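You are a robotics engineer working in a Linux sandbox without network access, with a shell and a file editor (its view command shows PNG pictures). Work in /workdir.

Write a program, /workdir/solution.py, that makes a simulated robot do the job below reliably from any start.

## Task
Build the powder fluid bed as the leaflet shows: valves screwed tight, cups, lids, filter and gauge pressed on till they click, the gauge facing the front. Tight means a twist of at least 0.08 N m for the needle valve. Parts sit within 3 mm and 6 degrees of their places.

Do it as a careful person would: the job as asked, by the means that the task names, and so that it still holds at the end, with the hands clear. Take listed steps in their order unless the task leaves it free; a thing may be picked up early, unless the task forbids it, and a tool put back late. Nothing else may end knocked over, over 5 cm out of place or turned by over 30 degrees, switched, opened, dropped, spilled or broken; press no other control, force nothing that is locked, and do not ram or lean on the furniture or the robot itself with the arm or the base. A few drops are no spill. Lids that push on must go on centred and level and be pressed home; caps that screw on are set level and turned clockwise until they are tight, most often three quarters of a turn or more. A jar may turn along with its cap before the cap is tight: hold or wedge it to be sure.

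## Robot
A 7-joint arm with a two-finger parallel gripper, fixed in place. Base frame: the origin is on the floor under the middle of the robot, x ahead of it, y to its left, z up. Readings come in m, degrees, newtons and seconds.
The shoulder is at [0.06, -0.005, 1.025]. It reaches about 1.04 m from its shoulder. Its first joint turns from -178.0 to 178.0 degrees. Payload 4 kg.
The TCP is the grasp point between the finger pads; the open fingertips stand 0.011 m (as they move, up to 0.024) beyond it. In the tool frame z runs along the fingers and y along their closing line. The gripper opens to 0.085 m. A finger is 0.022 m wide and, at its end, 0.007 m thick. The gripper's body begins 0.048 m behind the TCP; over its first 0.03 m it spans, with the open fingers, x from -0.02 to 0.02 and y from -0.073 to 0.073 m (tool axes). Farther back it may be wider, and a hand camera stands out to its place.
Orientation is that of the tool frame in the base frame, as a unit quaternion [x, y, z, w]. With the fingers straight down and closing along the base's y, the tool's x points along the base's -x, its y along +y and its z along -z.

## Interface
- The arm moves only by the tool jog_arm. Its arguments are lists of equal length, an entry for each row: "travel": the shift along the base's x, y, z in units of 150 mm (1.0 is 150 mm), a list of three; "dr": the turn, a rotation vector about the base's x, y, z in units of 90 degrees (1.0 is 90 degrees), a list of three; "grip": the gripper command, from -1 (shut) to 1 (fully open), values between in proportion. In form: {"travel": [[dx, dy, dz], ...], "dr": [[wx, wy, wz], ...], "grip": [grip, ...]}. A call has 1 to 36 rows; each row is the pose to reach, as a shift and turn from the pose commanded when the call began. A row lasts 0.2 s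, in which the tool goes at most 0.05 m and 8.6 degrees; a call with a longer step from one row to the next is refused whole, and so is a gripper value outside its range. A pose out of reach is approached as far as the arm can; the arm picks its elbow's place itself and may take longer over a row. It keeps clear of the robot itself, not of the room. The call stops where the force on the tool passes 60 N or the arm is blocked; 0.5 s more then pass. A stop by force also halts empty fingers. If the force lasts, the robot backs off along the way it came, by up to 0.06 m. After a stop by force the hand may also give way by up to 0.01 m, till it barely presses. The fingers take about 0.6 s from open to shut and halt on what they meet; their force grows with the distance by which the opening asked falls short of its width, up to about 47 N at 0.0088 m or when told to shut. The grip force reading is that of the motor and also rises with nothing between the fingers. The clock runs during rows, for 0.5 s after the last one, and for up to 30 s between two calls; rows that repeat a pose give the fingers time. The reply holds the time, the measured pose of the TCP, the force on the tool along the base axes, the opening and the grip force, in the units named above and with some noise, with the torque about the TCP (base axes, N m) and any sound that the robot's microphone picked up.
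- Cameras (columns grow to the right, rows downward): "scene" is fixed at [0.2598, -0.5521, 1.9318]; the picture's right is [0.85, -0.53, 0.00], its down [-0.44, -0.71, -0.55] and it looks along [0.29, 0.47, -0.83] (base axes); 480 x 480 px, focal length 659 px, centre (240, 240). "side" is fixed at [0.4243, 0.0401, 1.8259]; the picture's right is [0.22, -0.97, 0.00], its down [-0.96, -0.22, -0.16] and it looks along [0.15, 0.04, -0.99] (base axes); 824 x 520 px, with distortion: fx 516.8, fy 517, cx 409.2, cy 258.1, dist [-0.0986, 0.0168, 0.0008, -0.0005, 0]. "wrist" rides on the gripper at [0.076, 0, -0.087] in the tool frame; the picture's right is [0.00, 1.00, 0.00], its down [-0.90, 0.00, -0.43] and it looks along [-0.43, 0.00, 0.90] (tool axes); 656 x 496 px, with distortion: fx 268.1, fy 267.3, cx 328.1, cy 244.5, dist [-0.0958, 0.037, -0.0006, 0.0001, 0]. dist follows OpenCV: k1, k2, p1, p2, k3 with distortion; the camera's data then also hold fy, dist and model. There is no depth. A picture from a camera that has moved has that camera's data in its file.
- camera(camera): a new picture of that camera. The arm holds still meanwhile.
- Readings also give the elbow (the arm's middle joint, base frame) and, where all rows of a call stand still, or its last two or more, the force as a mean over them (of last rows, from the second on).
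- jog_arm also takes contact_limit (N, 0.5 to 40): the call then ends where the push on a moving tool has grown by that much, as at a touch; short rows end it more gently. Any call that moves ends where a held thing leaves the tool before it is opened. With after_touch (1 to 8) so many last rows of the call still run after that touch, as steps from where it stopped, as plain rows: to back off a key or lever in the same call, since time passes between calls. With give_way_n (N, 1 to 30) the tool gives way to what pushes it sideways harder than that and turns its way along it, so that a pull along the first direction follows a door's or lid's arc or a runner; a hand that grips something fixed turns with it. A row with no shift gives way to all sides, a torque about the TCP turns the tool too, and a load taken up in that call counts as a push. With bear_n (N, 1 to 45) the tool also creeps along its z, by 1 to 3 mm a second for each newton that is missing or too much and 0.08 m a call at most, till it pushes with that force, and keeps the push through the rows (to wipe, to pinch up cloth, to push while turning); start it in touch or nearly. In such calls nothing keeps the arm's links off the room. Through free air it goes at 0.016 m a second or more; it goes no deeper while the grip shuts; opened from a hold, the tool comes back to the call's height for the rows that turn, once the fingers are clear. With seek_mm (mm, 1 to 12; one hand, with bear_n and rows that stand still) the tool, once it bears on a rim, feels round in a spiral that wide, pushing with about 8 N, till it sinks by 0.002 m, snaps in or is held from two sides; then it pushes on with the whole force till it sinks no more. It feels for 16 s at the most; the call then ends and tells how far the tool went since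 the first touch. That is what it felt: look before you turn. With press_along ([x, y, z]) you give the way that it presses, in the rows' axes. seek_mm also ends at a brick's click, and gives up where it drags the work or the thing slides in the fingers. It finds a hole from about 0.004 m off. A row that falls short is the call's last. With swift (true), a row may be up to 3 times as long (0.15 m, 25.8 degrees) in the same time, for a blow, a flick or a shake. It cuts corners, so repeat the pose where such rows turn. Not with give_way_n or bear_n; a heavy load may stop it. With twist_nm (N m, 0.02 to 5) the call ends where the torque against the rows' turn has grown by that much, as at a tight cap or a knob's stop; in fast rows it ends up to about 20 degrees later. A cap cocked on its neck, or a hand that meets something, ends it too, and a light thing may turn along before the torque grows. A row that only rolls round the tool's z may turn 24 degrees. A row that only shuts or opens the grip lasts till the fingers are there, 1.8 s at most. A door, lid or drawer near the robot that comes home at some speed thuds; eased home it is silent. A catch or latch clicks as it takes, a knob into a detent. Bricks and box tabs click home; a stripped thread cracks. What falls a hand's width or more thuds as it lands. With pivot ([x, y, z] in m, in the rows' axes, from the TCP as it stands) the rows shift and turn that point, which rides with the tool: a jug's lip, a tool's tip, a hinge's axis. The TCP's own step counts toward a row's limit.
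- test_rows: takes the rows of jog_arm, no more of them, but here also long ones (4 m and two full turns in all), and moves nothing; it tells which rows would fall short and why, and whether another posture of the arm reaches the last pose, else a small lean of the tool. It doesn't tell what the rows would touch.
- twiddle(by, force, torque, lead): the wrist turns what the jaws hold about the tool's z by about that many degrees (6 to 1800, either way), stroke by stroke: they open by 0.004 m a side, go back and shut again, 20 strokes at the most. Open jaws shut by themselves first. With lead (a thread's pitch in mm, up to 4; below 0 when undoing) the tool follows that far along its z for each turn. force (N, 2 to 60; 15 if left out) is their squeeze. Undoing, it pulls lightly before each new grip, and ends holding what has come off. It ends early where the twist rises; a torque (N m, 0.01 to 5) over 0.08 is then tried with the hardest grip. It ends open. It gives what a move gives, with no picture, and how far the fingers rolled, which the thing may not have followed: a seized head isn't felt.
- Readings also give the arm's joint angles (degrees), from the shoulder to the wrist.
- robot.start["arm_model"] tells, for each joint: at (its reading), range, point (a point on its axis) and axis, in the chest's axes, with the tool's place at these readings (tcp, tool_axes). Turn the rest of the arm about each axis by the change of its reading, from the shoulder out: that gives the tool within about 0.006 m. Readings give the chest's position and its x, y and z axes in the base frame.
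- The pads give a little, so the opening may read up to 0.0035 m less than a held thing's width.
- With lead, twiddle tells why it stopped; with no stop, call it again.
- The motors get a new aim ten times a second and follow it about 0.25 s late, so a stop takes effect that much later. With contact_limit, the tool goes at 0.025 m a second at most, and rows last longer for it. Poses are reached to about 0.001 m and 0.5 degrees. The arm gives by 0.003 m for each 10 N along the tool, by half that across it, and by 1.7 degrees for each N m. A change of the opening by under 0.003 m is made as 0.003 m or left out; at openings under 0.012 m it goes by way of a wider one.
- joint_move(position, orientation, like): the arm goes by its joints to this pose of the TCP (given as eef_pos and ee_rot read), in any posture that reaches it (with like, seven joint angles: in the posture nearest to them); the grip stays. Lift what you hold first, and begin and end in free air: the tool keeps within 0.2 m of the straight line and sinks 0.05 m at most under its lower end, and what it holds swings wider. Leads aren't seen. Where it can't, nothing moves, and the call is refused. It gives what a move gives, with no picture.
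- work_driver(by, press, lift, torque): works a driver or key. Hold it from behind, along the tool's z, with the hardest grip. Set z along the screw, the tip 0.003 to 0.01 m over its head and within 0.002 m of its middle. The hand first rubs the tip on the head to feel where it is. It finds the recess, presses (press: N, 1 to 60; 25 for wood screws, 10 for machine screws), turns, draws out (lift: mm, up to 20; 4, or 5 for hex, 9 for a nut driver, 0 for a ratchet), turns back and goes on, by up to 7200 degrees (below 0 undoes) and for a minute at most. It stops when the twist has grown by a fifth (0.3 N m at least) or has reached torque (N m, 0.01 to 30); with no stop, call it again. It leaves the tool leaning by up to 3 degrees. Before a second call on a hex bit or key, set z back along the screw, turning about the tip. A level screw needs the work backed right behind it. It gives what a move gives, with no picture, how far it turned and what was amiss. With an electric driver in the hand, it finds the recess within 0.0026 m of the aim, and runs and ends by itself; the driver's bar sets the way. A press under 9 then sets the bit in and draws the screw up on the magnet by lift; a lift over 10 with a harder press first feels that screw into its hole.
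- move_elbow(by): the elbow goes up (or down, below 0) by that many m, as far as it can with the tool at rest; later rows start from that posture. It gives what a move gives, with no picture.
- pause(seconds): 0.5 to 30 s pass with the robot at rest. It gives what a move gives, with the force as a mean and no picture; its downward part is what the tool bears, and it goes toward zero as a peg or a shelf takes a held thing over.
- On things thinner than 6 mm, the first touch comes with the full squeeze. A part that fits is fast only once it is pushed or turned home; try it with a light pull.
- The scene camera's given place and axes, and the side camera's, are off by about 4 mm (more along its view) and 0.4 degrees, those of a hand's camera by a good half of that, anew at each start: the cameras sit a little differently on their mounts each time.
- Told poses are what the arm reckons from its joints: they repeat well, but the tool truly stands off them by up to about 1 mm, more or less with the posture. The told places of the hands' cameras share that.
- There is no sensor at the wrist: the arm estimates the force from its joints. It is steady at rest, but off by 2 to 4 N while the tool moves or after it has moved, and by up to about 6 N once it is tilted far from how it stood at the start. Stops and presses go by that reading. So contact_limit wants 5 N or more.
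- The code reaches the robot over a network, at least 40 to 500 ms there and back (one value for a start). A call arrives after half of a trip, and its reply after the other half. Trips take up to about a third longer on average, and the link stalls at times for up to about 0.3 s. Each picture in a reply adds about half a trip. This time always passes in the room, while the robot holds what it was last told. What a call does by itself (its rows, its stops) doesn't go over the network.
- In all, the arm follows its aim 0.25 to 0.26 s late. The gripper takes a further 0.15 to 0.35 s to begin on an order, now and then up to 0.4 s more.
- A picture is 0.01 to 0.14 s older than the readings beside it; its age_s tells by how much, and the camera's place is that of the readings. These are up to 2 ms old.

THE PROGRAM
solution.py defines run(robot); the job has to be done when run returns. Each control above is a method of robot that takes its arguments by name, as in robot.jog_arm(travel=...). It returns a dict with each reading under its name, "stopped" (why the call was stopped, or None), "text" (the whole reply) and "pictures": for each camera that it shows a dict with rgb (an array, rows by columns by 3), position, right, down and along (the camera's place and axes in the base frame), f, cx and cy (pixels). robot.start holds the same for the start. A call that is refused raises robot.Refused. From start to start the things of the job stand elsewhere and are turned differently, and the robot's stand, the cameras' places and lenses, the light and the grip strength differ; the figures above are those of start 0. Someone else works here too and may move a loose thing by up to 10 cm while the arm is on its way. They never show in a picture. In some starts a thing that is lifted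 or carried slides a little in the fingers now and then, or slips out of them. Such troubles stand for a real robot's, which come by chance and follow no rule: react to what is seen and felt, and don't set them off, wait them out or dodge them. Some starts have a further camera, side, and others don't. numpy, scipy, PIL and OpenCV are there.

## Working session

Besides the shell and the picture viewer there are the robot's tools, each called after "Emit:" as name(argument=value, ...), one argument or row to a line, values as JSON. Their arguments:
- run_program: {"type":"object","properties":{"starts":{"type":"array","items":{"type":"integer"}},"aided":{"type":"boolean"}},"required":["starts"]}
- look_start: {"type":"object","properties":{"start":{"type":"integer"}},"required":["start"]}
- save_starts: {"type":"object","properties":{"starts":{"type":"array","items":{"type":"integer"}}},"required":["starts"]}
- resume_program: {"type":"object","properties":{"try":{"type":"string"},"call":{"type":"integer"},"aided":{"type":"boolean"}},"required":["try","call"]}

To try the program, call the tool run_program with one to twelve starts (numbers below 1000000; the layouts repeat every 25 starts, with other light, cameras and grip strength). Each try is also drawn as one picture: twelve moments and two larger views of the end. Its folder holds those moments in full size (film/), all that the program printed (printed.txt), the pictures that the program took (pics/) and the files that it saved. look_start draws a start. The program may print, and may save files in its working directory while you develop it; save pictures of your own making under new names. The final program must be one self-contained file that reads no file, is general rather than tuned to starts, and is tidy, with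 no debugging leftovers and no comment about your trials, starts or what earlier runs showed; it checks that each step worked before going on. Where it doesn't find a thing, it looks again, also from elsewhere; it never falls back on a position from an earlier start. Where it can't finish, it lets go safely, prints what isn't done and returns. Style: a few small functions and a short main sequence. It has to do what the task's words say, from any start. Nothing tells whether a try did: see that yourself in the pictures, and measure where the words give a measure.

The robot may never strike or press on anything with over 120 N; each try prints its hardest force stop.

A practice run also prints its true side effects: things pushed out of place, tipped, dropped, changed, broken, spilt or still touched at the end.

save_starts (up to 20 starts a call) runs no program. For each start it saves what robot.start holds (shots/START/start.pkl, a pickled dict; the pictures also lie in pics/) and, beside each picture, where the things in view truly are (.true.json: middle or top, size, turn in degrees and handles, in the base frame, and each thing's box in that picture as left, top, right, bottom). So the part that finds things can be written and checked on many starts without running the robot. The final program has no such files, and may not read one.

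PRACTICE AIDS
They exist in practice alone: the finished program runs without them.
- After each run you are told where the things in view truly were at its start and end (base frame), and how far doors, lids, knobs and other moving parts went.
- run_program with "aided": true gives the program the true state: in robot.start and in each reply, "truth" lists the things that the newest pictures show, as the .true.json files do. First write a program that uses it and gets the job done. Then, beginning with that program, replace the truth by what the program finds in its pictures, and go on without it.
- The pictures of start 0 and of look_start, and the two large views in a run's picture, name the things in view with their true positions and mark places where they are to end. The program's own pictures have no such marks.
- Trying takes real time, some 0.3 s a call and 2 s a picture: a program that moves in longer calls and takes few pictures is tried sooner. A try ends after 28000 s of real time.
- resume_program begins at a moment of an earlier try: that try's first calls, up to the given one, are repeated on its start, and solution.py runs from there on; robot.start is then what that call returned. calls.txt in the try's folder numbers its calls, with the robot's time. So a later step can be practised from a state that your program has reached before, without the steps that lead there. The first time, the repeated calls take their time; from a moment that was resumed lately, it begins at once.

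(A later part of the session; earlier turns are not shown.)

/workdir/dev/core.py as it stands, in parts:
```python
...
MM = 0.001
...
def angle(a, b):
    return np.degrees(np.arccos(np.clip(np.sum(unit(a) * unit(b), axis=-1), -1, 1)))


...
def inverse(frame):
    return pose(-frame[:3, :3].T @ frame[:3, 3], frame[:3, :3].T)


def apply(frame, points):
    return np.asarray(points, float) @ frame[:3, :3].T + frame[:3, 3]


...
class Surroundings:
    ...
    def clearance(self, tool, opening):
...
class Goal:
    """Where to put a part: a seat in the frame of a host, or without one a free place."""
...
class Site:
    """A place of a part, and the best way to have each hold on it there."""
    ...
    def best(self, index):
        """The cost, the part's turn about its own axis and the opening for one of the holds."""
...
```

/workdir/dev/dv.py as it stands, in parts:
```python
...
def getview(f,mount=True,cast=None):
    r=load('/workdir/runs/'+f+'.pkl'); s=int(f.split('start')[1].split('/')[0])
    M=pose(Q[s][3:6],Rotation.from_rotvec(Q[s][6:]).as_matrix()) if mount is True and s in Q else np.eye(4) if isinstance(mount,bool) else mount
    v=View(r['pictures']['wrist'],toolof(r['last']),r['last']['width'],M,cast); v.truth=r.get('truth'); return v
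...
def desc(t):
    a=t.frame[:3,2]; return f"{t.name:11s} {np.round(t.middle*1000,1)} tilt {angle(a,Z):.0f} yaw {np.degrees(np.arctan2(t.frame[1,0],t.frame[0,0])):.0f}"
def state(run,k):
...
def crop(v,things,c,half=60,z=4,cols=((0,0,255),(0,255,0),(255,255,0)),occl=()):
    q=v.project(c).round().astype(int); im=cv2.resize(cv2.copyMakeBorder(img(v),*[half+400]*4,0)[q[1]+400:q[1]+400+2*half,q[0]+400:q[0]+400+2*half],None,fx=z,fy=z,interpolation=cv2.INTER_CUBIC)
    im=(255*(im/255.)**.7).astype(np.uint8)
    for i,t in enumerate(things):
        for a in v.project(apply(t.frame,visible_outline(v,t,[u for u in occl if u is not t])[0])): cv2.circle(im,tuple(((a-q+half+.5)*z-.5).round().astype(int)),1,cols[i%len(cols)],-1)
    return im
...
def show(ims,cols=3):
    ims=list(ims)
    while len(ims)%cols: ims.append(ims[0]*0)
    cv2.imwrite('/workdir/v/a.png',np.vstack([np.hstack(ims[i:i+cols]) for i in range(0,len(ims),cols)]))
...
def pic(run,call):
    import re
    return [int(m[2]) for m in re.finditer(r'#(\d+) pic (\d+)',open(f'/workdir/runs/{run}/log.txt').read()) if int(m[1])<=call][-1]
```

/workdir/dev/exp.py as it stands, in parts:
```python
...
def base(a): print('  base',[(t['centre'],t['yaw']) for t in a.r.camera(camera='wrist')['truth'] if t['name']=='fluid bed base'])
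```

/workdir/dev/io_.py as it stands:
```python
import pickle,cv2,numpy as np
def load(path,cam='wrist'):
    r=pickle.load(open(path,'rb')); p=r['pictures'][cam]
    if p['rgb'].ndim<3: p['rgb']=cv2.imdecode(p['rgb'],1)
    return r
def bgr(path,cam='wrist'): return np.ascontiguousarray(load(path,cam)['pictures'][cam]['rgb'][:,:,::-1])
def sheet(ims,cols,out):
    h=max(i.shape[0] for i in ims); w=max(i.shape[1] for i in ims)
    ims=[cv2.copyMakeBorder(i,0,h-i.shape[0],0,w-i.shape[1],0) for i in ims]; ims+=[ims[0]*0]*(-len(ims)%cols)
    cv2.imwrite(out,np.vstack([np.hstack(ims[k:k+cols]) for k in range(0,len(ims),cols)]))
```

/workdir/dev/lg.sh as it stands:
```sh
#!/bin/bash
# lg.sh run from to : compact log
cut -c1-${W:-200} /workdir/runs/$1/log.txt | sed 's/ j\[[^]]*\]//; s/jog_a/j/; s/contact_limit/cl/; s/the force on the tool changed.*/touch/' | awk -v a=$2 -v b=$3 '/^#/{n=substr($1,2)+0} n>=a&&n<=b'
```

Emit:
run_program(
  starts=[300,301,302,304,306,307],
  aided=true,
)

```text
start 300: the program ran to its end; ended at 1777 s after 856 calls; force stops 0; side effects: wf filter on the floor; picture: runs/028_start300/film.png
truly, at the start (base frame, m): fluid bed base middle [0.671, 0.112, 0.765], turned -144.0 degrees; porous disc middle [0.574, 0.482, 0.763], turned 27.0 degrees; porous disc middle [0.604, 0.423, 0.763], turned 27.0 degrees; porous disc middle [0.633, 0.364, 0.763], turned 27.0 degrees; powder cup middle [0.752, 0.43, 0.788], turned -63.0 degrees; cup lid middle [0.673, -0.188, 0.765], turned -78.0 degrees; needle valve middle [0.592, -0.144, 0.772], turned -78.0 degrees; powder cup middle [0.699, 0.537, 0.788], turned -63.0 degrees; cup lid middle [0.704, -0.252, 0.765], turned -164.0 degrees; needle valve middle [0.604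, -0.203, 0.772], turned -78.0 degrees; powder cup middle [0.672, 0.457, 0.788], turned -63.0 degrees; cup lid middle [0.659, -0.124, 0.765], turned -78.0 degrees; needle valve middle [0.617, -0.262, 0.772], turned -78.0 degrees; air gauge middle [0.758, -0.216, 0.787], turned -78.0 degrees; air filter middle [0.717, -0.153, 0.766], turned -168.0 degrees; valve and lid board middle [0.671, -0.189, 0.753], turned -78.0 degrees
truly, at the end (base frame, m): fluid bed base middle [0.672, 0.111, 0.765], turned -144.0 degrees; porous disc middle [0.597, 0.019, 0.791], turned -10.0 degrees; porous disc middle [0.733, 0.118, 0.791], turned 3.0 degrees; porous disc middle [0.665, 0.069, 0.791], turned 18.0 degrees; powder cup middle [0.734, 0.119, 0.81], turned -77.0 degrees; cup lid middle [0.734, 0.119, 0.853], turned -106.0 degrees; needle valve middle [0.555, 0.075, 0.783], turned -48.0 degrees; powder cup middle [0.665, 0.069, 0.81], turned -94.0 degrees; cup lid middle [0.665, 0.069, 0.853], turned -126.0 degrees; needle valve middle [0.693, 0.175, 0.783], turned -38.0 degrees; powder cup middle [0.596, 0.019, 0.81], turned -99.0 degrees; cup lid middle [0.596, 0.019, 0.853], turned -76.0 degrees; needle valve middle [0.624, 0.125, 0.783], turned -41.0 degrees; air gauge middle [0.796, 0.157, 0.799], turned -145.0 degrees; air filter middle [0.603, 0.314, 0.014], turned 112.0 degrees; valve and lid board middle [0.671, -0.189, 0.753], turned -78.0 degrees
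Trying again: the arm was stopped on its way.
Trying again: the arm was stopped on its way.
Trying again: the arm was stopped on its way.
Trying again: not found: filter.
Trying again: not found: filter.
Trying again: not found: filter.
Trying again: not found: filter.
Trying again: not found: filter.
Not done: filter
cpu 145 calls 856 t 1776.7

start 301: the program ran to its end; ended at 1663 s after 813 calls; force stops 0; side effects: wf cup orange was dropped, not set down; wf gauge was dropped, not set down; picture: runs/028_start301/film.png
truly, at the start (base frame, m): fluid bed base middle [0.696, -0.05, 0.765], turned -95.0 degrees; porous disc middle [0.527, 0.303, 0.763], turned 16.0 degrees; porous disc middle [0.545, 0.24, 0.763], turned 16.0 degrees; porous disc middle [0.563, 0.177, 0.763], turned 16.0 degrees; powder cup middle [0.692, 0.22, 0.788], turned -74.0 degrees; cup lid middle [0.599, -0.39, 0.765], turned -87.0 degrees; needle valve middle [0.527, -0.334, 0.772], turned -87.0 degrees; powder cup middle [0.659, 0.335, 0.788], turned -74.0 degrees; cup lid middle [0.602, -0.456, 0.765], turned -87.0 degrees; needle valve middle [0.529, -0.394, 0.772], turned -87.0 degrees; powder cup middle [0.598, 0.279, 0.777], turned -178.0 degrees; cup lid middle [0.596, -0.324, 0.765], turned -87.0 degrees; needle valve middle [0.532, -0.454, 0.772], turned -87.0 degrees; air gauge middle [0.679, -0.431, 0.787], turned -87.0 degrees; air filter middle [0.675, -0.342, 0.788], turned -87.0 degrees; valve and lid board middle [0.597, -0.39, 0.753], turned -87.0 degrees
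truly, at the end (base frame, m): fluid bed base middle [0.695, -0.052, 0.765], turned -95.0 degrees; porous disc middle [0.722, -0.085, 0.791], turned 7.0 degrees; porous disc middle [0.73, 0.001, 0.791], turned -26.0 degrees; porous disc middle [0.716, -0.168, 0.791], turned -28.0 degrees; powder cup middle [0.73, 0.001, 0.81], turned -100.0 degrees; cup lid middle [0.73, 0.001, 0.853], turned -60.0 degrees; needle valve middle [0.66, 0.006, 0.783], turned -56.0 degrees; powder cup middle [0.722, -0.084, 0.81], turned 55.0 degrees; cup lid middle [0.722, -0.084, 0.853], turned -51.0 degrees; needle valve middle [0.653, -0.078, 0.783], turned -47.0 degrees; powder cup middle [0.715, -0.169, 0.81], turned -115.0 degrees; cup lid middle [0.715, -0.169, 0.853], turned -92.0 degrees; needle valve middle [0.646, -0.163, 0.783], turned -70.0 degrees; air gauge middle [0.663, -0.046, 0.774], turned 41.0 degrees; air filter middle [0.671, 0.079, 0.801], turned 26.0 degrees; cup and disc board middle [0.61, 0.259, 0.749], turned -74.0 degrees
Trying again: the arm was stopped on its way.
Trying again: the arm was stopped on its way.
Trying again: the arm was stopped on its way.
Trying again: the arm was stopped on its way.
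Trying again: the arm was stopped on its way.
Trying again: the arm was stopped on its way.
Not done: filter, gauge
cpu 358 calls 813 t 1662.7

start 302: the program ran to its end; ended at 1744 s after 827 calls; force stops 0; side effects: none; picture: runs/028_start302/film.png
truly, at the start (base frame, m): fluid bed base middle [0.632, -0.028, 0.765], turned -1.0 degrees; porous disc middle [0.594, 0.283, 0.763], turned -9.0 degrees; porous disc middle [0.584, 0.218, 0.763], turned -9.0 degrees; porous disc middle [0.574, 0.152, 0.763], turned -9.0 degrees; powder cup middle [0.709, 0.138, 0.788], turned -99.0 degrees; cup lid middle [0.65, -0.363, 0.765], turned -85.0 degrees; needle valve middle [0.549, -0.308, 0.767], turned -127.0 degrees; powder cup middle [0.727, 0.256, 0.788], turned -99.0 degrees; cup lid middle [0.655, -0.429, 0.765], turned -85.0 degrees; needle valve middle [0.58, -0.369, 0.772], turned -85.0 degrees; powder cup middle [0.659, 0.206, 0.788], turned -99.0 degrees; cup lid middle [0.644, -0.297, 0.765], turned -85.0 degrees; needle valve middle [0.585, -0.429, 0.772], turned -85.0 degrees; air gauge middle [0.712, -0.402, 0.784], turned -111.0 degrees; air filter middle [0.724, -0.312, 0.788], turned -85.0 degrees; cup and disc board middle [0.651, 0.207, 0.749], turned -99.0 degrees
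truly, at the end (base frame, m): fluid bed base middle [0.631, -0.028, 0.765], turned -1.0 degrees; porous disc middle [0.746, 0.001, 0.791], turned -35.0 degrees; porous disc middle [0.576, 0.002, 0.791], turned -35.0 degrees; porous disc middle [0.66, 0.001, 0.791], turned -27.0 degrees; powder cup middle [0.576, 0.002, 0.81], turned -121.0 degrees; cup lid middle [0.576, 0.002, 0.853], turned -69.0 degrees; needle valve middle [0.745, -0.069, 0.783], turned -140.0 degrees; powder cup middle [0.661, 0.001, 0.81], turned -112.0 degrees; cup lid middle [0.661, 0.001, 0.853], turned -73.0 degrees; needle valve middle [0.575, -0.068, 0.783], turned -45.0 degrees; powder cup middle [0.746, 0.001, 0.81], turned -117.0 degrees; cup lid middle [0.702, -0.058, 0.779], turned 109.0 degrees; needle valve middle [0.66, -0.069, 0.783], turned -41.0 degrees; air gauge middle [0.712, -0.402, 0.784], turned -111.0 degrees; air filter middle [0.724, -0.312, 0.788], turned -85.0 degrees; cup and disc board middle [0.651, 0.207, 0.749], turned -99.0 degrees
Trying again: the arm was stopped on its way.
Trying again: the arm was stopped on its way.
Not done: green lid, filter, gauge
cpu 237 calls 827 t 1744.3

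start 304: the program ran to its end; ended at 1409 s after 720 calls; force stops 0; side effects: wf valve2 on the floor; picture: runs/028_start304/film.png
truly, at the start (base frame, m): fluid bed base middle [0.62, 0.042, 0.765], turned -39.0 degrees; porous disc middle [0.565, 0.43, 0.763], turned 4.0 degrees; porous disc middle [0.569, 0.364, 0.763], turned 4.0 degrees; porous disc middle [0.573, 0.298, 0.763], turned 4.0 degrees; powder cup middle [0.708, 0.312, 0.788], turned -86.0 degrees; cup lid middle [0.645, -0.259, 0.765], turned -104.0 degrees; needle valve middle [0.592, -0.184, 0.772], turned -104.0 degrees; powder cup middle [0.701, 0.432, 0.788], turned -86.0 degrees; cup lid middle [0.629, -0.323, 0.765], turned -104.0 degrees; needle valve middle [0.577, -0.242, 0.772], turned -104.0 degrees; powder cup middle [0.645, 0.369, 0.788], turned -86.0 degrees; cup lid middle [0.661, -0.195, 0.765], turned -104.0 degrees; needle valve middle [0.563, -0.3, 0.772], turned -104.0 degrees; air gauge middle [0.796, -0.261, 0.75], turned 87.0 degrees; air filter middle [0.732, -0.234, 0.788], turned -104.0 degrees
truly, at the end (base frame, m): fluid bed base middle [0.62, 0.041, 0.765], turned -39.0 degrees; porous disc middle [0.565, 0.43, 0.763], turned 4.0 degrees; porous disc middle [0.569, 0.364, 0.763], turned 4.0 degrees; porous disc middle [0.573, 0.298, 0.763], turned 4.0 degrees; powder cup middle [0.708, 0.312, 0.788], turned -86.0 degrees; cup lid middle [0.645, -0.259, 0.765], turned -104.0 degrees; needle valve middle [0.552, 0.044, 0.783], turned -71.0 degrees; powder cup middle [0.701, 0.432, 0.788], turned -86.0 degrees; cup lid middle [0.629, -0.323, 0.765], turned -104.0 degrees; needle valve middle [0.289, 0.134, 0.017], turned -123.0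 degrees; powder cup middle [0.645, 0.369, 0.788], turned -86.0 degrees; cup lid middle [0.661, -0.195, 0.765], turned -104.0 degrees; needle valve middle [0.619, -0.009, 0.783], turned -67.0 degrees; air gauge middle [0.796, -0.261, 0.75], turned 87.0 degrees; air filter middle [0.732, -0.234, 0.788], turned -104.0 degrees; valve and lid board middle [0.643, -0.258, 0.753], turned -104.0 degrees
Trying again: the arm was stopped on its way.
Trying again: not found: valve.
Trying again: not found: valve.
Trying again: not found: valve.
Trying again: not found: valve.
Trying again: not found: valve.
Trying again: not found: valve.
Not done: valve, disc, disc, disc, purple cup, orange cup, green cup, purple lid, orange lid, green lid, filter, gauge
cpu 306 calls 720 t 1408.8

start 306: the program ran to its end; ended at 1806 s after 871 calls; force stops 1, the hardest at 60 N; side effects: none; picture: runs/028_start306/film.png
truly, at the start (base frame, m): fluid bed base middle [0.576, 0.034, 0.765], turned -165.0 degrees; porous disc middle [0.515, 0.331, 0.763], turned 7.0 degrees; porous disc middle [0.523, 0.265, 0.763], turned 7.0 degrees; porous disc middle [0.532, 0.2, 0.763], turned 7.0 degrees; powder cup middle [0.666, 0.223, 0.788], turned -83.0 degrees; cup lid middle [0.578, -0.296, 0.765], turned -80.0 degrees; needle valve middle [0.499, -0.249, 0.772], turned -80.0 degrees; powder cup middle [0.651, 0.342, 0.788], turned -83.0 degrees; cup lid middle [0.589, -0.362, 0.765], turned -80.0 degrees; needle valve middle [0.48, -0.316, 0.765], turned -17.0 degrees; powder cup middle [0.599, 0.275, 0.788], turned -83.0 degrees; cup lid middle [0.566, -0.231, 0.765], turned -81.0 degrees; needle valve middle [0.519, -0.367, 0.772], turned -80.0 degrees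; air gauge middle [0.662, -0.328, 0.787], turned -80.0 degrees; air filter middle [0.606, -0.223, 0.766], turned 177.0 degrees; cup and disc board middle [0.591, 0.274, 0.749], turned -83.0 degrees
truly, at the end (base frame, m): fluid bed base middle [0.574, 0.032, 0.765], turned -164.0 degrees; porous disc middle [0.553, -0.005, 0.791], turned -26.0 degrees; porous disc middle [0.471, -0.029, 0.791], turned 56.0 degrees; porous disc middle [0.635, 0.019, 0.791], turned -11.0 degrees; powder cup middle [0.635, 0.018, 0.81], turned -104.0 degrees; cup lid middle [0.635, 0.018, 0.853], turned -41.0 degrees; needle valve middle [0.616, 0.086, 0.783], turned -20.0 degrees; powder cup middle [0.553, -0.005, 0.81], turned -155.0 degrees; cup lid middle [0.553, -0.005, 0.853], turned 4.0 degrees; needle valve middle [0.452, 0.039, 0.783], turned -101.0 degrees; powder cup middle [0.472, -0.029, 0.81], turned -112.0 degrees; cup lid middle [0.472, -0.029, 0.853], turned -62.0 degrees; needle valve middle [0.534, 0.062, 0.783], turned -27.0 degrees; air gauge middle [0.707, 0.034, 0.799], turned -164.0 degrees; air filter middle [0.687, 0.101, 0.8], turned -159.0 degrees; cup and disc board middle [0.591, 0.274, 0.749], turned -83.0 degrees
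Trying again: the arm was stopped on its way.
Trying again: the fingers did not get the valve.
Trying again: the fingers did not get the valve.
Trying again: the fingers did not get the valve.
Trying again: the arm was stopped on its way.
Trying again: the fingers did not get the disc.
Trying again: the arm was stopped on its way.
Trying again: the arm was stopped on its way.
The fluid bed is built.
cpu 268 calls 871 t 1806.3

start 307: the program ran to its end; ended at 2591 s after 951 calls; force stops 0; side effects: none; picture: runs/028_start307/film.png
truly, at the start (base frame, m): fluid bed base middle [0.709, 0.054, 0.765], turned -87.0 degrees; porous disc middle [0.623, 0.422, 0.763], turned 0.0 degrees; porous disc middle [0.624, 0.356, 0.763], turned 0.0 degrees; porous disc middle [0.624, 0.29, 0.763], turned 0.0 degrees; powder cup middle [0.771, 0.31, 0.777], turned -95.0 degrees; cup lid middle [0.657, -0.267, 0.765], turned -89.0 degrees; needle valve middle [0.586, -0.209, 0.772], turned -89.0 degrees; powder cup middle [0.76, 0.417, 0.788], turned -90.0 degrees; cup lid middle [0.658, -0.333, 0.765], turned -89.0 degrees; needle valve middle [0.587, -0.269, 0.772], turned -89.0 degrees; powder cup middle [0.7, 0.357, 0.788], turned -90.0 degrees; cup lid middle [0.649, -0.183, 0.765], turned -21.0 degrees; needle valve middle [0.588, -0.329, 0.772], turned -89.0 degrees; air gauge middle [0.735, -0.311, 0.787], turned -89.0 degrees; air filter middle [0.734, -0.221, 0.788], turned -89.0 degrees; valve and lid board middle [0.655, -0.268, 0.753], turned -89.0 degrees
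truly, at the end (base frame, m): fluid bed base middle [0.709, 0.046, 0.765], turned -87.0 degrees; porous disc middle [0.746, -0.068, 0.791], turned -46.0 degrees; porous disc middle [0.741, 0.017, 0.791], turned -54.0 degrees; porous disc middle [0.736, 0.102, 0.791], turned -28.0 degrees; powder cup middle [0.736, 0.102, 0.81], turned 43.0 degrees; cup lid middle [0.736, 0.102, 0.853], turned -61.0 degrees; needle valve middle [0.671, 0.014, 0.783], turned -72.0 degrees; powder cup middle [0.741, 0.017, 0.81], turned -111.0 degrees; cup lid middle [0.741, 0.017, 0.853], turned -70.0 degrees; needle valve middle [0.676, -0.071, 0.783], turned -67.0 degrees; powder cup middle [0.745, -0.068, 0.81], turned -128.0 degrees; cup lid middle [0.745, -0.068, 0.853], turned -20.0 degrees; needle valve middle [0.667, 0.098, 0.783], turned -56.0 degrees; air gauge middle [0.696, 0.021, 0.779], turned -102.0 degrees; air filter middle [0.668, 0.172, 0.8], turned -57.0 degrees; valve and lid board middle [0.654, -0.268, 0.753], turned -89.0 degrees
Trying again: the arm was stopped on its way.
Trying again: the arm was stopped on its way.
Trying again: the arm was stopped on its way.
Trying again: the arm was stopped on its way.
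Trying again: the arm was stopped on its way.
Trying again: the arm was stopped on its way.
Not done: gauge
cpu 780 calls 951 t 2590.3
```

```bash
cd /workdir; python3 dev/dig.py 028_start301 028_start302 028_start307 | cut -c1-170 | grep -v "NONE$" | head -170
```

```text
== 028_start301
 #393 j12 p[695.8,83.4,925.4] F[-1.5,-0.8,1.0]  w57.7   ['heard: thud']
394 TESTDROP orange cup [696.  84. 926.]
394 RECOVER Mishap('the arm was stopped on its way')
405 SEARCH 1s False doubt ['orange cup [821.5,144.5,766.4]','orange cup [821.5,144.5,766.3]']
412 SEARCH 2s [822.0,144.0,766.0] doubt []
452 PLAN 0.6s cost 11.9 orange cup [821.8,144.5,765.8] pitch 90 w49 open 65 holdcost 2.8 -> None [535.0,-104.0,765.0] tilt 90
544 TESTDROP green lid [ 712. -167.  914.]
544 RECOVER Mishap('the arm was stopped on its way')
555 SEARCH 9s False doubt ['green lid [715.1,-169.4,854.3]','green lid [715.0,-169.4,853.2]']
562 SEARCH 17s [715.0,-169.0,854.0] doubt []
 #602 j7 p[671.8,-221.2,940.8] F[-0.6,-0.1,0.9]  w37.1   ['heard: thud']
603 TESTDROP filter [ 672. -221.  940.]
603 RECOVER Mishap('the arm was stopped on its way')
614 SEARCH 2s False doubt ['filter [669.0,-236.2,758.0]','filter [669.0,-236.2,758.1]']
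621 SEARCH 2s [669.0,-236.0,758.0] doubt []
 #633 j22 p[659.2,76.1,933.0] F[-0.7,-1.6,1.6]  w37.1   ['heard: thud']
634 TESTDROP filter [659.  76. 933.]
634 RECOVER Mishap('the arm was stopped on its way')
645 SEARCH 2s False doubt ['filter [712.0,47.9,778.9]','filter [712.0,48.0,779.1]']
652 SEARCH 2s [712.0,48.0,779.0] doubt []
 #664 j23 p[737.1,82.0,942.5] F[1.0,-0.1,-1.5]  w49.3   ['heard: thud']
665 TESTDROP gauge [737.  82. 943.]
665 RECOVER Mishap('the arm was stopped on its way')
676 SEARCH 48s False doubt ['gauge [808.1,105.1,753.1]','gauge [808.3,105.1,752.8]']
683 SEARCH 10s [808.0,105.0,753.0] doubt []
683 PLAN 4.3s cost 28.1 gauge [808.4,105.0,751.1] pitch 112 w39 open 55 holdcost 4.9 -> None [558.0,-163.0,750.0] tilt 90
688 track filter [712.0,48.1,778.3] moved inf agr [0.15,0.09,0.96]
694 SEARCH 2s False doubt ['filter [683.3,29.0,779.7]','filter [683.2,29.0,779.6]']
701 SEARCH 4s [683.0,29.0,780.0] doubt []
701 PLAN 3.9s cost 28.4 gauge [808.3,105.0,750.7] pitch 112 w39 open 55 holdcost 4.9 -> None [558.0,-163.0,750.0] tilt 90
714 TESTDROP gauge [654. -32. 921.]
714 RECOVER Mishap('the arm was stopped on its way')
725 SEARCH 57s False doubt ['gauge [662.8,-45.9,774.7]','gauge [662.8,-46.0,774.5]']
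732 SEARCH 25s [663.0,-46.0,775.0] doubt []
732 PLAN 4.4s cost inf
740 DRAG None
746 SEARCH 2s False doubt ['filter [680.9,32.2,778.8]','filter [680.9,32.2,778.8]']
753 SEARCH 4s [681.0,32.0,779.0] doubt []
753 PLAN 3.5s cost 16.1 filter [680.7,32.1,778.5] pitch 97 w28 open 34 holdcost 3.2 -> None [535.0,-181.0,754.0] tilt 90
773 track filter [535.6,-215.5,754.4] moved inf agr [0.24,0.54,1.0]
780 SEARCH 1s False doubt ['filter [525.9,-215.0,754.8]','filter [526.0,-215.0,755.0]']
787 SEARCH 1s [526.0,-215.0,755.0] doubt []
 #807 j10 p[657.4,75.5,821.4] F[-1.3,0.0,2.5]  w26.7  {'bear_n': 12,'seek_mm': 4} ['the tool went since the first touch: [0.0014,0.0009,-0.0107]','stopped in row 10: it s
== 028_start302
224 look True 0.2s valve [747.8,-67.9,787.6] err[1.8,3.1,0.6] tilt 0/0
437 TESTDROP green lid [746.  -0. 901.]
437 RECOVER Mishap('the arm was stopped on its way')
448 SEARCH 3s False doubt ['green lid [698.5,-38.0,778.7]','green lid [698.5,-37.9,779.2]']
455 SEARCH 4s [698.0,-38.0,779.0] doubt []
461 track purple lid [650.8,-362.3,765.8] moved inf agr [0.07,0.0,0.97]
467 SEARCH 1s False doubt ['purple lid [679.9,-313.2,766.0]','purple lid [679.9,-313.2,766.0]']
474 SEARCH 2s [680.0,-313.0,766.0] doubt []
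 #506 j15 p[656.2,-83.7,923.3] F[-4.4,2.1,0.5]  w27.6   ['heard: thud']
507 TESTDROP orange lid [656. -85. 923.]
507 RECOVER Mishap('the arm was stopped on its way')
518 SEARCH 1s False doubt ['orange lid [666.3,-148.0,757.5]','orange lid [666.3,-148.0,757.4]']
525 SEARCH 2s [666.0,-148.0,757.0] doubt []
525 PLAN 0.9s cost 14.8 orange lid [665.8,-148.3,755.6] pitch 90 w52 open 58 holdcost 4.9 -> None [588.0,-192.0,755.0] tilt 50
538 track leaflet [893.2,-134.2,873.0] moved 6.7 agr [0.88,0.78,0.52]
546 track orange lid [594.7,-185.5,765.4] moved inf agr [0.27,0.3,1.0]
553 SEARCH 3s False doubt ['orange lid [593.0,-206.3,753.9]','orange lid [592.9,-206.3,753.7]']
560 SEARCH 3s [593.0,-206.0,754.0] doubt []
581 PLAN 0.4s cost inf
589 DRAG None
595 SEARCH 2s False doubt ['green lid [703.4,-47.1,777.7]','green lid [703.4,-47.1,777.8]']
602 SEARCH 4s [703.0,-47.0,778.0] doubt []
602 PLAN 0.3s cost inf
610 DRAG None
617 SEARCH 2s False doubt ['green lid [702.1,-73.8,777.9]','green lid [702.1,-73.8,777.9]']
624 SEARCH 3s [702.0,-74.0,778.0] doubt []
624 PLAN 0.3s cost inf
632 DRAG None
638 SEARCH 2s False doubt ['green lid [708.0,-53.3,777.5]','green lid [707.8,-53.3,777.4]']
645 SEARCH 3s [708.0,-53.0,778.0] doubt []
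645 PLAN 0.4s cost inf
653 DRAG None
659 SEARCH 3s False doubt ['green lid [701.8,-32.6,777.7]','green lid [701.8,-32.6,777.7]']
666 SEARCH 6s [702.0,-33.0,778.0] doubt []
666 PLAN 0.3s cost inf
674 DRAG None
681 SEARCH 2s False doubt ['green lid [707.7,-53.3,777.4]','green lid [707.8,-53.3,777.5]']
688 SEARCH 4s [708.0,-53.0,777.0] doubt []
688 PLAN 0.4s cost inf
696 DRAG None
702 SEARCH 2s False doubt ['green lid [702.7,-34.1,777.5]','green lid [702.4,-34.0,777.5]']
709 SEARCH 5s [703.0,-34.0,777.0] doubt []
709 PLAN 0.3s cost inf
717 DRAG None
724 SEARCH 2s False doubt ['green lid [703.5,-57.0,777.4]','green lid [703.5,-57.0,777.5]']
731 SEARCH 3s [703.0,-57.0,777.0] doubt []
731 PLAN 0.3s cost inf
739 DRAG None
745 SEARCH 2s False doubt ['green lid [703.1,-35.5,776.8]','green lid [703.1,-35.5,776.8]']
752 SEARCH 5s [703.0,-36.0,777.0] doubt []
752 PLAN 0.3s cost inf
760 DRAG None
767 SEARCH 2s False doubt ['green lid [702.5,-58.8,777.6]','green lid [702.5,-58.8,777.5]']
774 SEARCH 3s [703.0,-59.0,778.0] doubt []
774 PLAN 0.4s cost inf
782 DRAG None
788 SEARCH 2s False doubt ['green lid [703.0,-40.6,778.1]','green lid [703.0,-40.5,778.1]']
795 SEARCH 4s [703.0,-41.0,778.0] doubt []
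795 PLAN 0.4s cost inf
803 DRAG None
810 SEARCH 2s False doubt ['green lid [702.6,-66.5,777.3]','green lid [702.0,-66.5,776.7]']
817 SEARCH 4s [703.0,-67.0,777.0] doubt []
817 PLAN 0.4s cost inf
825 DRAG None
== 028_start307
34 SEARCH 1s [625.0,355.0,771.0] doubt []
320 look True 0.4s disc [739.7,109.0,793.2] err[3.7,-1.0,2.2] tilt 0/0
342 look True 0.4s disc [745.3,24.6,793.2] err[3.3,-1.4,2.2] tilt 0/0
344 SITS False disc [0.2,2.2,2.6] 0
348 look True 0.6s disc [745.3,24.6,793.1] err[3.3,-1.4,2.1] tilt 0/0
350 look True 0.6s disc [745.4,24.6,793.2] err[3.4,-1.4,2.2] tilt 0/0
 #456 j10 p[759.3,236.9,904.8] F[-0.9,-2.0,0.4]  w57.4   ['heard: thud']
457 TESTDROP purple cup [759. 237. 904.]
457 RECOVER Mishap('the arm was stopped on its way')
468 SEARCH 1s False doubt ['purple cup [654.4,263.5,777.7]','purple cup [654.4,263.4,777.6]']
475 SEARCH 2s [654.0,263.0,778.0] doubt []
 #488 j18 p[717.0,141.5,931.1] F[-1.0,0.1,2.5]  w57.8   ['heard: thud']
489 TESTDROP purple cup [717. 142. 930.]
489 RECOVER Mishap('the arm was stopped on its way')
500 SEARCH 1s False doubt ['purple cup [616.7,138.2,781.0]']
507 SEARCH 2s [617.0,138.0,781.0] doubt []
509 PLAN 0.4s cost 10.2 purple cup [616.5,138.0,780.3] pitch 82 w49 open 65 holdcost 1.9 -> None [595.0,-74.0,765.0] tilt 90
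 #548 j10 p[731.8,115.2,843.9] F[1.2,6.2,7.5]  w48.3  {'bear_n': 12,'seek_mm': 4} ['the tool went since the first touch: [-0.0002,-0.0023,0.0]']
548 LOWER purple cup False gap [-0.2,-2.2,8.1] lean 47 roll -94
560 track leaflet [919.2,-56.8,873.0] moved 13.1 agr [0.53,0.78,0.41]
591 TESTDROP orange lid [739.  26. 889.]
591 RECOVER Mishap('the arm was stopped on its way')
 #594 j10 p[590.8,-108.9,899.8] F[-0.2,-1.1,1.3]  w26.2   ['heard: thud']
595 TESTDROP orange lid [ 591. -109.  900.]
605 SEARCH 2s False doubt ['orange lid [619.9,-89.3,754.3]','orange lid [619.9,-89.3,754.3]']
612 SEARCH 3s [620.0,-89.0,754.0] doubt []
687 TESTDROP filter [ 727. -192.  939.]
687 RECOVER Mishap('the arm was stopped on its way')
698 SEARCH 1s False doubt ['filter [735.9,-222.0,789.4]','filter [735.8,-222.0,789.4]']
705 SEARCH 2s [736.0,-222.0,789.0] doubt []
 #747 j11 p[732.2,-71.9,942.9] F[-1.1,0.0,1.3]  w48.3   ['heard: thud']
748 TESTDROP gauge [732. -70. 943.]
748 RECOVER Mishap('the arm was stopped on its way')
759 SEARCH 48s False doubt ['gauge [777.7,-130.2,760.3]','gauge [777.7,-130.2,760.0]']
766 SEARCH 27s [778.0,-130.0,760.0] doubt []
766 PLAN 1.4s cost 18.0 gauge [777.5,-130.5,760.0] pitch 58 w39 open 55 holdcost 5.8 -> rack board [588.0,-269.0,755.0] tilt 0
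800 TESTDROP gauge [696.  72. 942.]
800 RECOVER Mishap('the arm was stopped on its way')
811 SEARCH 50s False doubt ['gauge [698.2,38.4,778.7]','gauge [698.1,38.4,778.8]']
818 SEARCH 15s [698.0,38.0,779.0] doubt []
818 PLAN 0.7s cost inf
826 DRAG None
832 SEARCH 45s False doubt ['gauge [697.7,36.2,779.4]','gauge [697.7,36.2,779.4]']
839 SEARCH 15s [698.0,36.0,779.0] doubt []
839 PLAN 0.8s cost inf
847 DRAG None
853 SEARCH 50s False doubt ['gauge [701.2,47.3,785.8]','gauge [701.2,47.3,785.8]']
860 SEARCH 26s [701.0,47.0,786.0] doubt []
860 PLAN 0.6s cost inf
868 DRAG None
875 SEARCH 50s False doubt ['gauge [698.4,22.4,779.8]','gauge [698.5,22.3,779.8]']
882 SEARCH 36s [698.0,22.0,780.0] doubt []
882 PLAN 0.8s cost inf
886 track base [711.6,52.9,803.9] moved inf agr [0.26,0.6,0.99]
886 track gauge [697.8,22.7,778.4] moved inf agr [0.35,0.0,1.0]
886 DRAG None
892 SEARCH 60s False doubt ['gauge [698.3,22.4,779.5]','gauge [698.3,22.4,779.6]']
899 SEARCH 23s [698.0,22.0,780.0] doubt []
899 PLAN 0.7s cost inf
907 DRAG None
```

```bash
cd /workdir; cat > dev/t.py <<'E'
from dv import *
ims=[]
for run,name,calls in (('028_start302','green lid',(455,602,659,788)),('028_start301','gauge',(732,)),('028_start301','filter',(701,)),('028_start307','gauge',(818,860,882))):
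    for c in calls:
        k=pic(run,c); v,sc=state(run,k); t=[t for t in sc.things if t.name==name][0]; print(run,c,desc(t),(apply(inverse(sc.base.frame),t.middle)/MM).round())
        kk=min(range(k-2,k+1),key=lambda j:abs(j-k+1)); v=getview(f'{run}/p{kk:03d}',sc.mount,sc.cast)
        ims.append(crop(v,[t],t.middle,100,2))
show(ims,3)
E
python3 dev/t.py
```

```text
028_start302 455 green lid   [698.9 -38.  779.7] tilt 139 yaw 33 [66. -9. 39.]
028_start302 602 green lid   [703.3 -47.2 777.5] tilt 176 yaw 2 [ 71. -18.  37.]Traceback (most recent call last):
  File "/workdir/dev/t.py", line 5, in <module>
    k=pic(run,c); v,sc=state(run,k); t=[t for t in sc.things if t.name==name][0]; print(run,c,desc(t),(apply(inverse(sc.base.frame),t.middle)/MM).round())
                                                                                              ~~~~^^^
  File "/workdir/dev/dv.py", line 28, in desc
    a=t.frame[:3,2]; return f"{t.name:11s} {np.round(t.middle*1000,1)} tilt {angle(a,Z):.0f} yaw {np.degrees(np.arctan2(t.frame[1,0],t.frame[0,0])):.0f}"
      ~~~~~~~^^^^^^
TypeError: 'NoneType' object is not subscriptable
```

View /workdir/v/a.png

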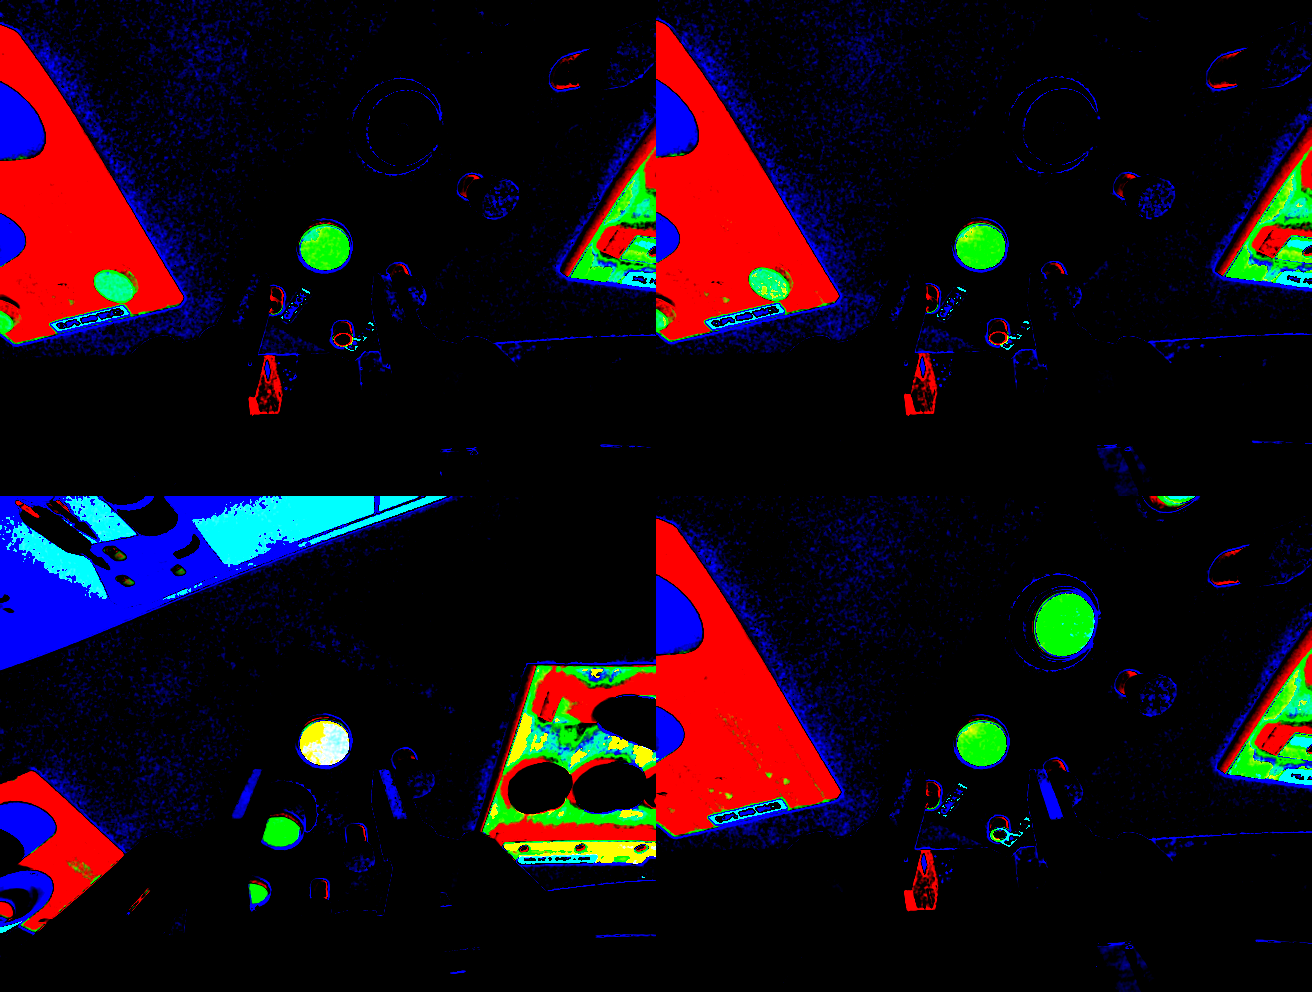

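```bash
cd /workdir; cat >> dev/dv.py <<'E'
def found(run,call,name):
    "first saved state at or after a call in which the named part has a frame"
    k=pic(run,call)
    while True:
        if os.path.exists(f'/workdir/runs/{run}/s{k:03d}.pkl'):
            v,sc=state(run,k); t=[t for t in sc.things if t.name==name and t.frame is not None]
            if t: return k,v,sc,t[0]
        k+=1
E
cat > dev/t.py <<'E'
from dv import *
ims=[]
for run,name,calls in (('028_start302','green lid',(455,602,659,788)),('028_start301','gauge',(732,)),('028_start301','filter',(701,)),('028_start307','gauge',(818,860,882))):
    for c in calls:
        k,v,sc,t=found(run,c,name); print(run,c,k,desc(t),(apply(inverse(sc.base.frame),t.middle)/MM).round())
        v=getview(f'{run}/p{k-1:03d}',sc.mount,sc.cast)
        ims.append(crop(v,[t],t.middle,100,2))
show(ims,3)
E
python3 dev/t.py && echo drawn
```

```text
028_start302 455 71 green lid   [698.9 -38.  779.7] tilt 139 yaw 33 [66. -9. 39.]
028_start302 602 115 green lid   [703.3 -47.2 777.5] tilt 176 yaw 2 [ 71. -18.  37.]
028_start302 659 136 green lid   [701.9 -32.9 777.5] tilt 176 yaw 6 [70. -4. 37.]
028_start302 788 178 green lid   [702.9 -40.6 777.4] tilt 175 yaw -148 [ 72. -13.  37.]
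028_start301 732 143 gauge       [662.7 -45.9 775.3] tilt 89 yaw 43 [ -3. -33.  35.]
028_start301 701 135 filter      [683.   28.8 778.9] tilt 89 yaw 94 [-79. -19.  39.]
028_start307 818 163 gauge       [697.9  39.  777.5] tilt 66 yaw -117 [ 13. -14.  37.]
028_start307 860 177 gauge       [700.3  47.3 785.1] tilt 104 yaw 76 [  5. -12.  44.]
028_start307 882 184 gauge       [697.8  22.7 778.4] tilt 68 yaw -106 [ 29. -16.  38.]
drawn
```

View /workdir/v/a.png

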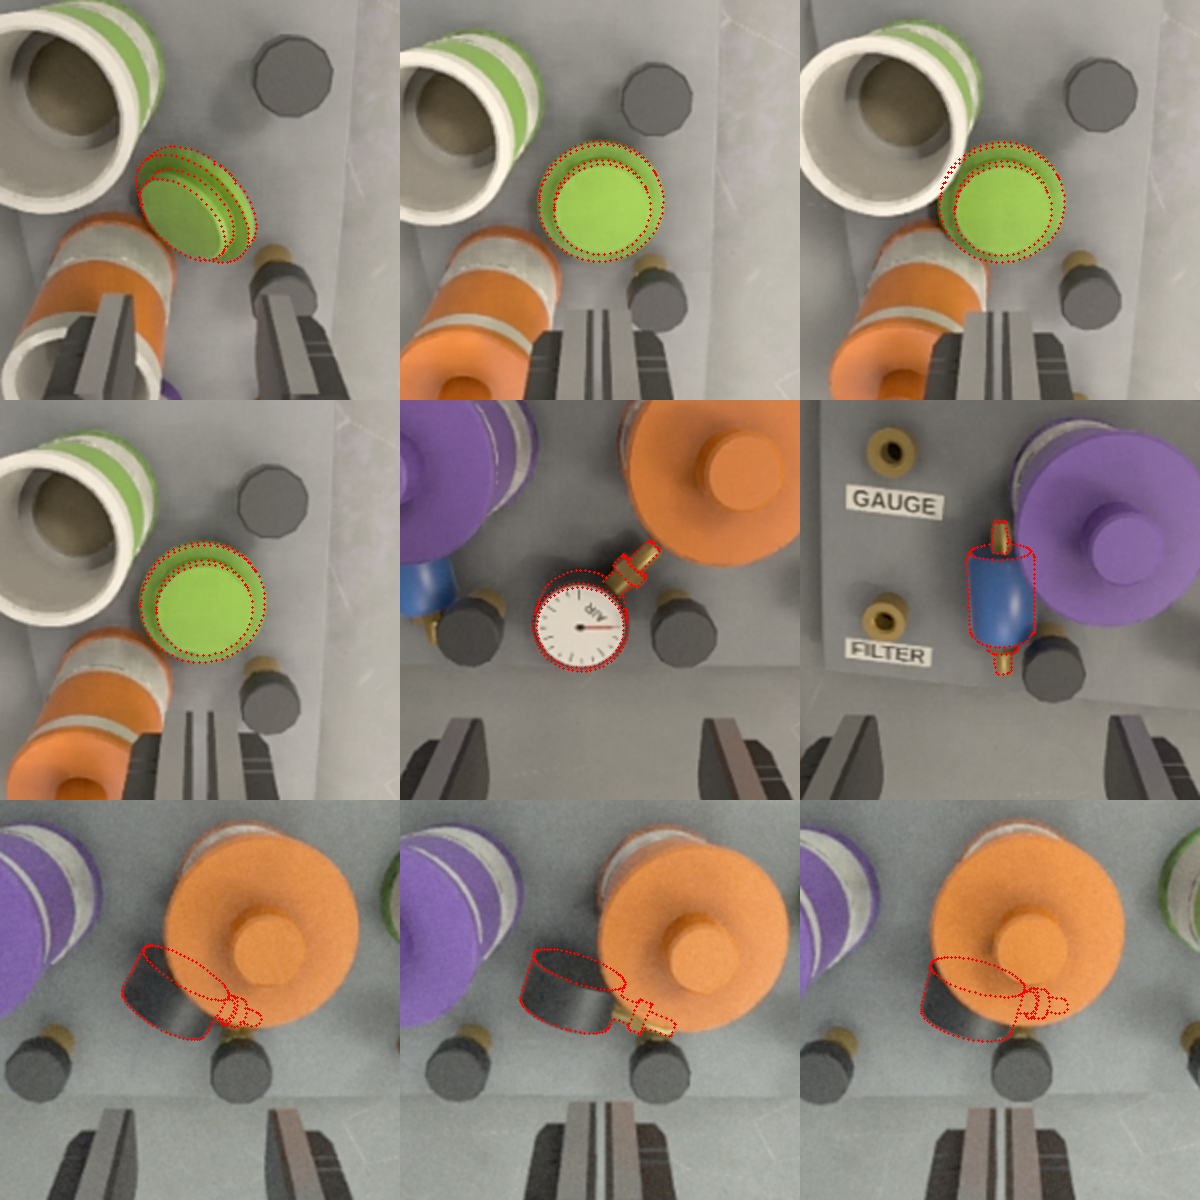

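```bash
cd /workdir; cat > dev/t.py <<'E'
from dv import *
for run,name,calls in (('028_start302','green lid',(455,602,624,659,788)),('028_start301','gauge',(732,)),('028_start307','gauge',(818,860,882))):
    for c in calls:
        k,v,sc,t=found(run,c,name); s=Site(sc,t,Goal(None,t.frame)); R=[]
        for i,h in enumerate(s.holds):
            b=s.best(i)
            if np.isfinite(b[0]): R.append((round(b[0]+h.cost,1),round(h.width*1000),round(angle(h.grasp[:3,2],-Z)),round(b[2]*1000)))
        # best clearance over reachable holds
        cl=[]
        for i,h in enumerate(s.holds):
            for j in np.flatnonzero(np.isfinite(s.costs[i])):
                cl.append((round(min(s.around.clearance(s.tools[i,j],min(h.width+.006,.085)),s.around.clearance(s.tools[i,j],h.width))*1000,1),round(h.width*1000),round(angle(h.grasp[:3,2],-Z)),round(angle(s.tools[i,j][:3,2],-Z))))
        print(run,c,len(s.holds),'feasible',len(R),sorted(R)[:5],'clear',sorted(cl)[::-1][:4])
E
python3 dev/t.py; W=150 dev/lg.sh 028_start301 732 813 | grep -E "PLAN|DRAG|LOWER|TAKE|SITS|PRESS"
```

```text
028_start302 455 105 feasible 0 [] clear [(np.float64(1.2), 52, 135, 21), (np.float64(1.2), 52, 135, 21), (np.float64(-1.5), 52, 135, 21), (np.float64(-1.5), 52, 135, 21)]
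028_start302 602 105 feasible 0 [] clear [(np.float64(-0.2), 52, 142, 41), (np.float64(-0.2), 52, 142, 41), (np.float64(-0.5), 52, 172, 7), (np.float64(-0.8), 52, 150, 34)]
028_start302 624 105 feasible 8 [(np.float64(11.4), 52, 165, 62), (np.float64(12.0), 52, 172, 62), (np.float64(12.2), 52, 165, 62), (np.float64(12.4), 52, 172, 68), (np.float64(12.7), 52, 180, 62)] clear [(np.float64(5.2), 52, 180, 4), (np.float64(5.2), 52, 172, 9), (np.float64(5.2), 52, 172, 8), (np.float64(5.2), 52, 165, 15)]
028_start302 659 105 feasible 0 [] clear [(np.float64(-1.0), 52, 158, 26), (np.float64(-1.0), 52, 158, 26), (np.float64(-1.2), 52, 165, 18), (np.float64(-1.2), 52, 165, 18)]
028_start302 788 105 feasible 2 [(np.float64(15.1), 52, 180, 58), (np.float64(15.7), 52, 180, 58)] clear [(np.float64(1.5), 52, 180, 5), (np.float64(1.5), 52, 180, 5), (np.float64(1.5), 52, 180, 5), (np.float64(1.5), 52, 180, 5)]
028_start301 732 734 feasible 0 [] clear [(np.float64(-0.8), 39, 75, 14), (np.float64(-0.8), 39, 75, 14), (np.float64(-2.4), 39, 41, 59), (np.float64(-2.4), 39, 41, 59)]
028_start307 818 734 feasible 0 [] clear [(np.float64(-3.1), 39, 64, 31), (np.float64(-3.1), 39, 64, 31), (np.float64(-3.2), 39, 67, 39), (np.float64(-3.2), 39, 67, 39)]
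028_start307 860 734 feasible 0 [] clear [(np.float64(-4.8), 20, 90, 14), (np.float64(-4.8), 20, 90, 14), (np.float64(-5.0), 20, 165, 61), (np.float64(-5.7), 39, 61, 46)]
028_start307 882 734 feasible 0 [] clear [(np.float64(-0.4), 20, 128, 60), (np.float64(-2.1), 39, 37, 44), (np.float64(-2.1), 39, 37, 44), (np.float64(-3.3), 39, 37, 44)]
PLAN 4.4s cost inf
DRAG None
PLAN 3.5s cost 16.1 filter [680.7, 32.1, 778.5] pitch 97 w28 open 34 holdcost 3.2 -> None [535.0, -181.0, 754.0] tilt 90
TAKE True
LOWER filter True gap [0.5, -0.5, 0.6] lean 8 roll 70
PLAN 0.0s cost 4.8 filter [525.8, -215.0, 753.8] pitch 60 w28 open 44 holdcost 1.6 -> base [671.0, 79.0, 766.0] tilt 0
TAKE True
LOWER filter True gap [2.4, 0.3, -2.0] lean 55 roll -5
SITS True filter [-0.1, -0.3, 1.0] 0
```

```bash
cd /workdir; for f in runs/0{13,14,15,16,20,21,22,27,28}_*/log.txt; do r=$(basename $(dirname $f)); grep -n -E "^RECOVER" $f | cut -d: -f1 | while read n; do if ! sed -n "$((n-1))p" $f | grep -q TESTDROP; then m=$(sed -n "$((n-1))p" $f); if echo "$m" | grep -q -E "left the tool|w[01]\.[0-9] "; then echo "== $r $(head -$n $f | grep PLAN | tail -1 | cut -c1-110)"; head -$((n-1)) $f | tac | awk '/^TAKE/{exit} /^#.* jog/{print}' | tac | tail -4 | sed "s/ j\[[^]]*\]//; s/jog_a/j/; s/; the commanded.*//; s/ F\[[^]]*\]//; s/Tz[^ ]* //" | cut -c1-130; fi; fi; done; done
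```

```text
== 013_start18 PLAN 0.0s cost 0.0 orange cup [515.6, 431.3, 788.8] pitch 0 w49 open 65 holdcost 0.0 -> base [540.0, 76.0, 774
#324 j16 t751 p[526.1,275.7,925.0] w31.2  ['heard: thud', 'stopped in row 9: the held thing left the tool
== 015_start53 PLAN 1.6s cost 1.2 disc [582.6, 348.2, 762.5] pitch 0 w33 open 49 holdcost 0.0 -> base [708.0, 19.0, 786.0] ti
#300 j15 t628 p[651.0,169.8,867.1] w22.1  ['heard: thud', 'stopped in row 9: the held thing left the tool
== 015_start59 PLAN 1.3s cost 2.5 disc [635.8, 378.7, 762.1] pitch 7 w33 open 49 holdcost 0.0 -> base [747.0, 82.0, 786.0] ti
#328 j14 t694 p[708.5,175.9,866.9] w0.0  ['stopped in row 10: the held thing left the tool
== 015_start59 PLAN 2.0s cost 0.7 green cup [710.3, 394.3, 788.7] pitch 23 w49 open 65 holdcost 0.1 -> base [832.0, 74.0, 774
#388 j15 t786 p[734.5,319.0,904.2] w0.0  ['stopped in row 5: the held thing left the tool
== 016_start62 PLAN 0.0s cost 2.9 orange cup [677.7, 272.2, 777.1] pitch 38 w49 open 65 holdcost 0.4 -> base [713.0, -23.0, 7
#463 j24 t873 p[665.9,249.2,899.3] w0.0  ['heard: thud', 'stopped in row 6: the held thing left the tool
== 016_start65 PLAN 0.9s cost 3.0 disc [621.8, 288.5, 762.7] pitch 7 w33 open 49 holdcost 0.0 -> base [769.0, -138.0, 786.0] 
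#345 j18 t748 p[766.4,-138.0,866.8] w32.6  
#347 j1 t750 p[763.8,-136.7,828.0] w0.0  ['stopped in row 1: the held thing left the tool
== 016_start65 PLAN 0.2s cost 3.9 purple cup [757.6, 223.4, 776.7] pitch 60 w49 open 65 holdcost 1.0 -> base [789.0, 31.0, 77
#479 j21 t989 p[762.8,194.0,896.1] w0.0  ['stopped in row 4: the held thing left the tool
== 021_start75 PLAN 2.0s cost 0.6 green cup [672.9, 456.2, 788.5] pitch 23 w49 open 65 holdcost 0.1 -> base [597.0, 19.0, 775
#356 j5 t730 p[669.7,453.3,835.2] w48.8  
#357 j18 t732 p[657.5,380.9,903.7] w0.0  ['stopped in row 5: the held thing left the tool
== 021_start77 PLAN 0.1s cost 0.1 valve [582.6, -429.6, 773.1] pitch 7 w25 open 41 holdcost 0.0 -> base [660.0, -69.0, 766.0]
#146 j5 t383 p[581.0,-428.0,819.6] w25.6  
#147 j16 t386 p[649.9,-103.5,885.2] w0.0  ['heard: thud', 'stopped in row 14: the held thing left the tool
== 021_start77 PLAN 1.2s cost 14.1 valve [688.8, -123.7, 751.9] pitch 90 w34 open 50 holdcost 5.2 -> None [520.0, -153.0, 753
#277 j5 t710 p[688.9,-123.5,791.7] w34.0  
#278 j17 t713 p[539.7,-164.2,871.0] w22.8  ['heard: thud', 'stopped in row 15: the held thing left the tool
== 027_start257 PLAN 0.4s cost 2.5 disc [622.8, 420.2, 763.5] pitch 7 w33 open 49 holdcost 0.0 -> base [746.0, -60.0, 786.0] t
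#364 j5 t860 p[620.7,418.8,804.2] w33.6  
#365 j20 t862 p[652.0,298.5,867.4] w0.0  ['stopped in row 7: the held thing left the tool
```

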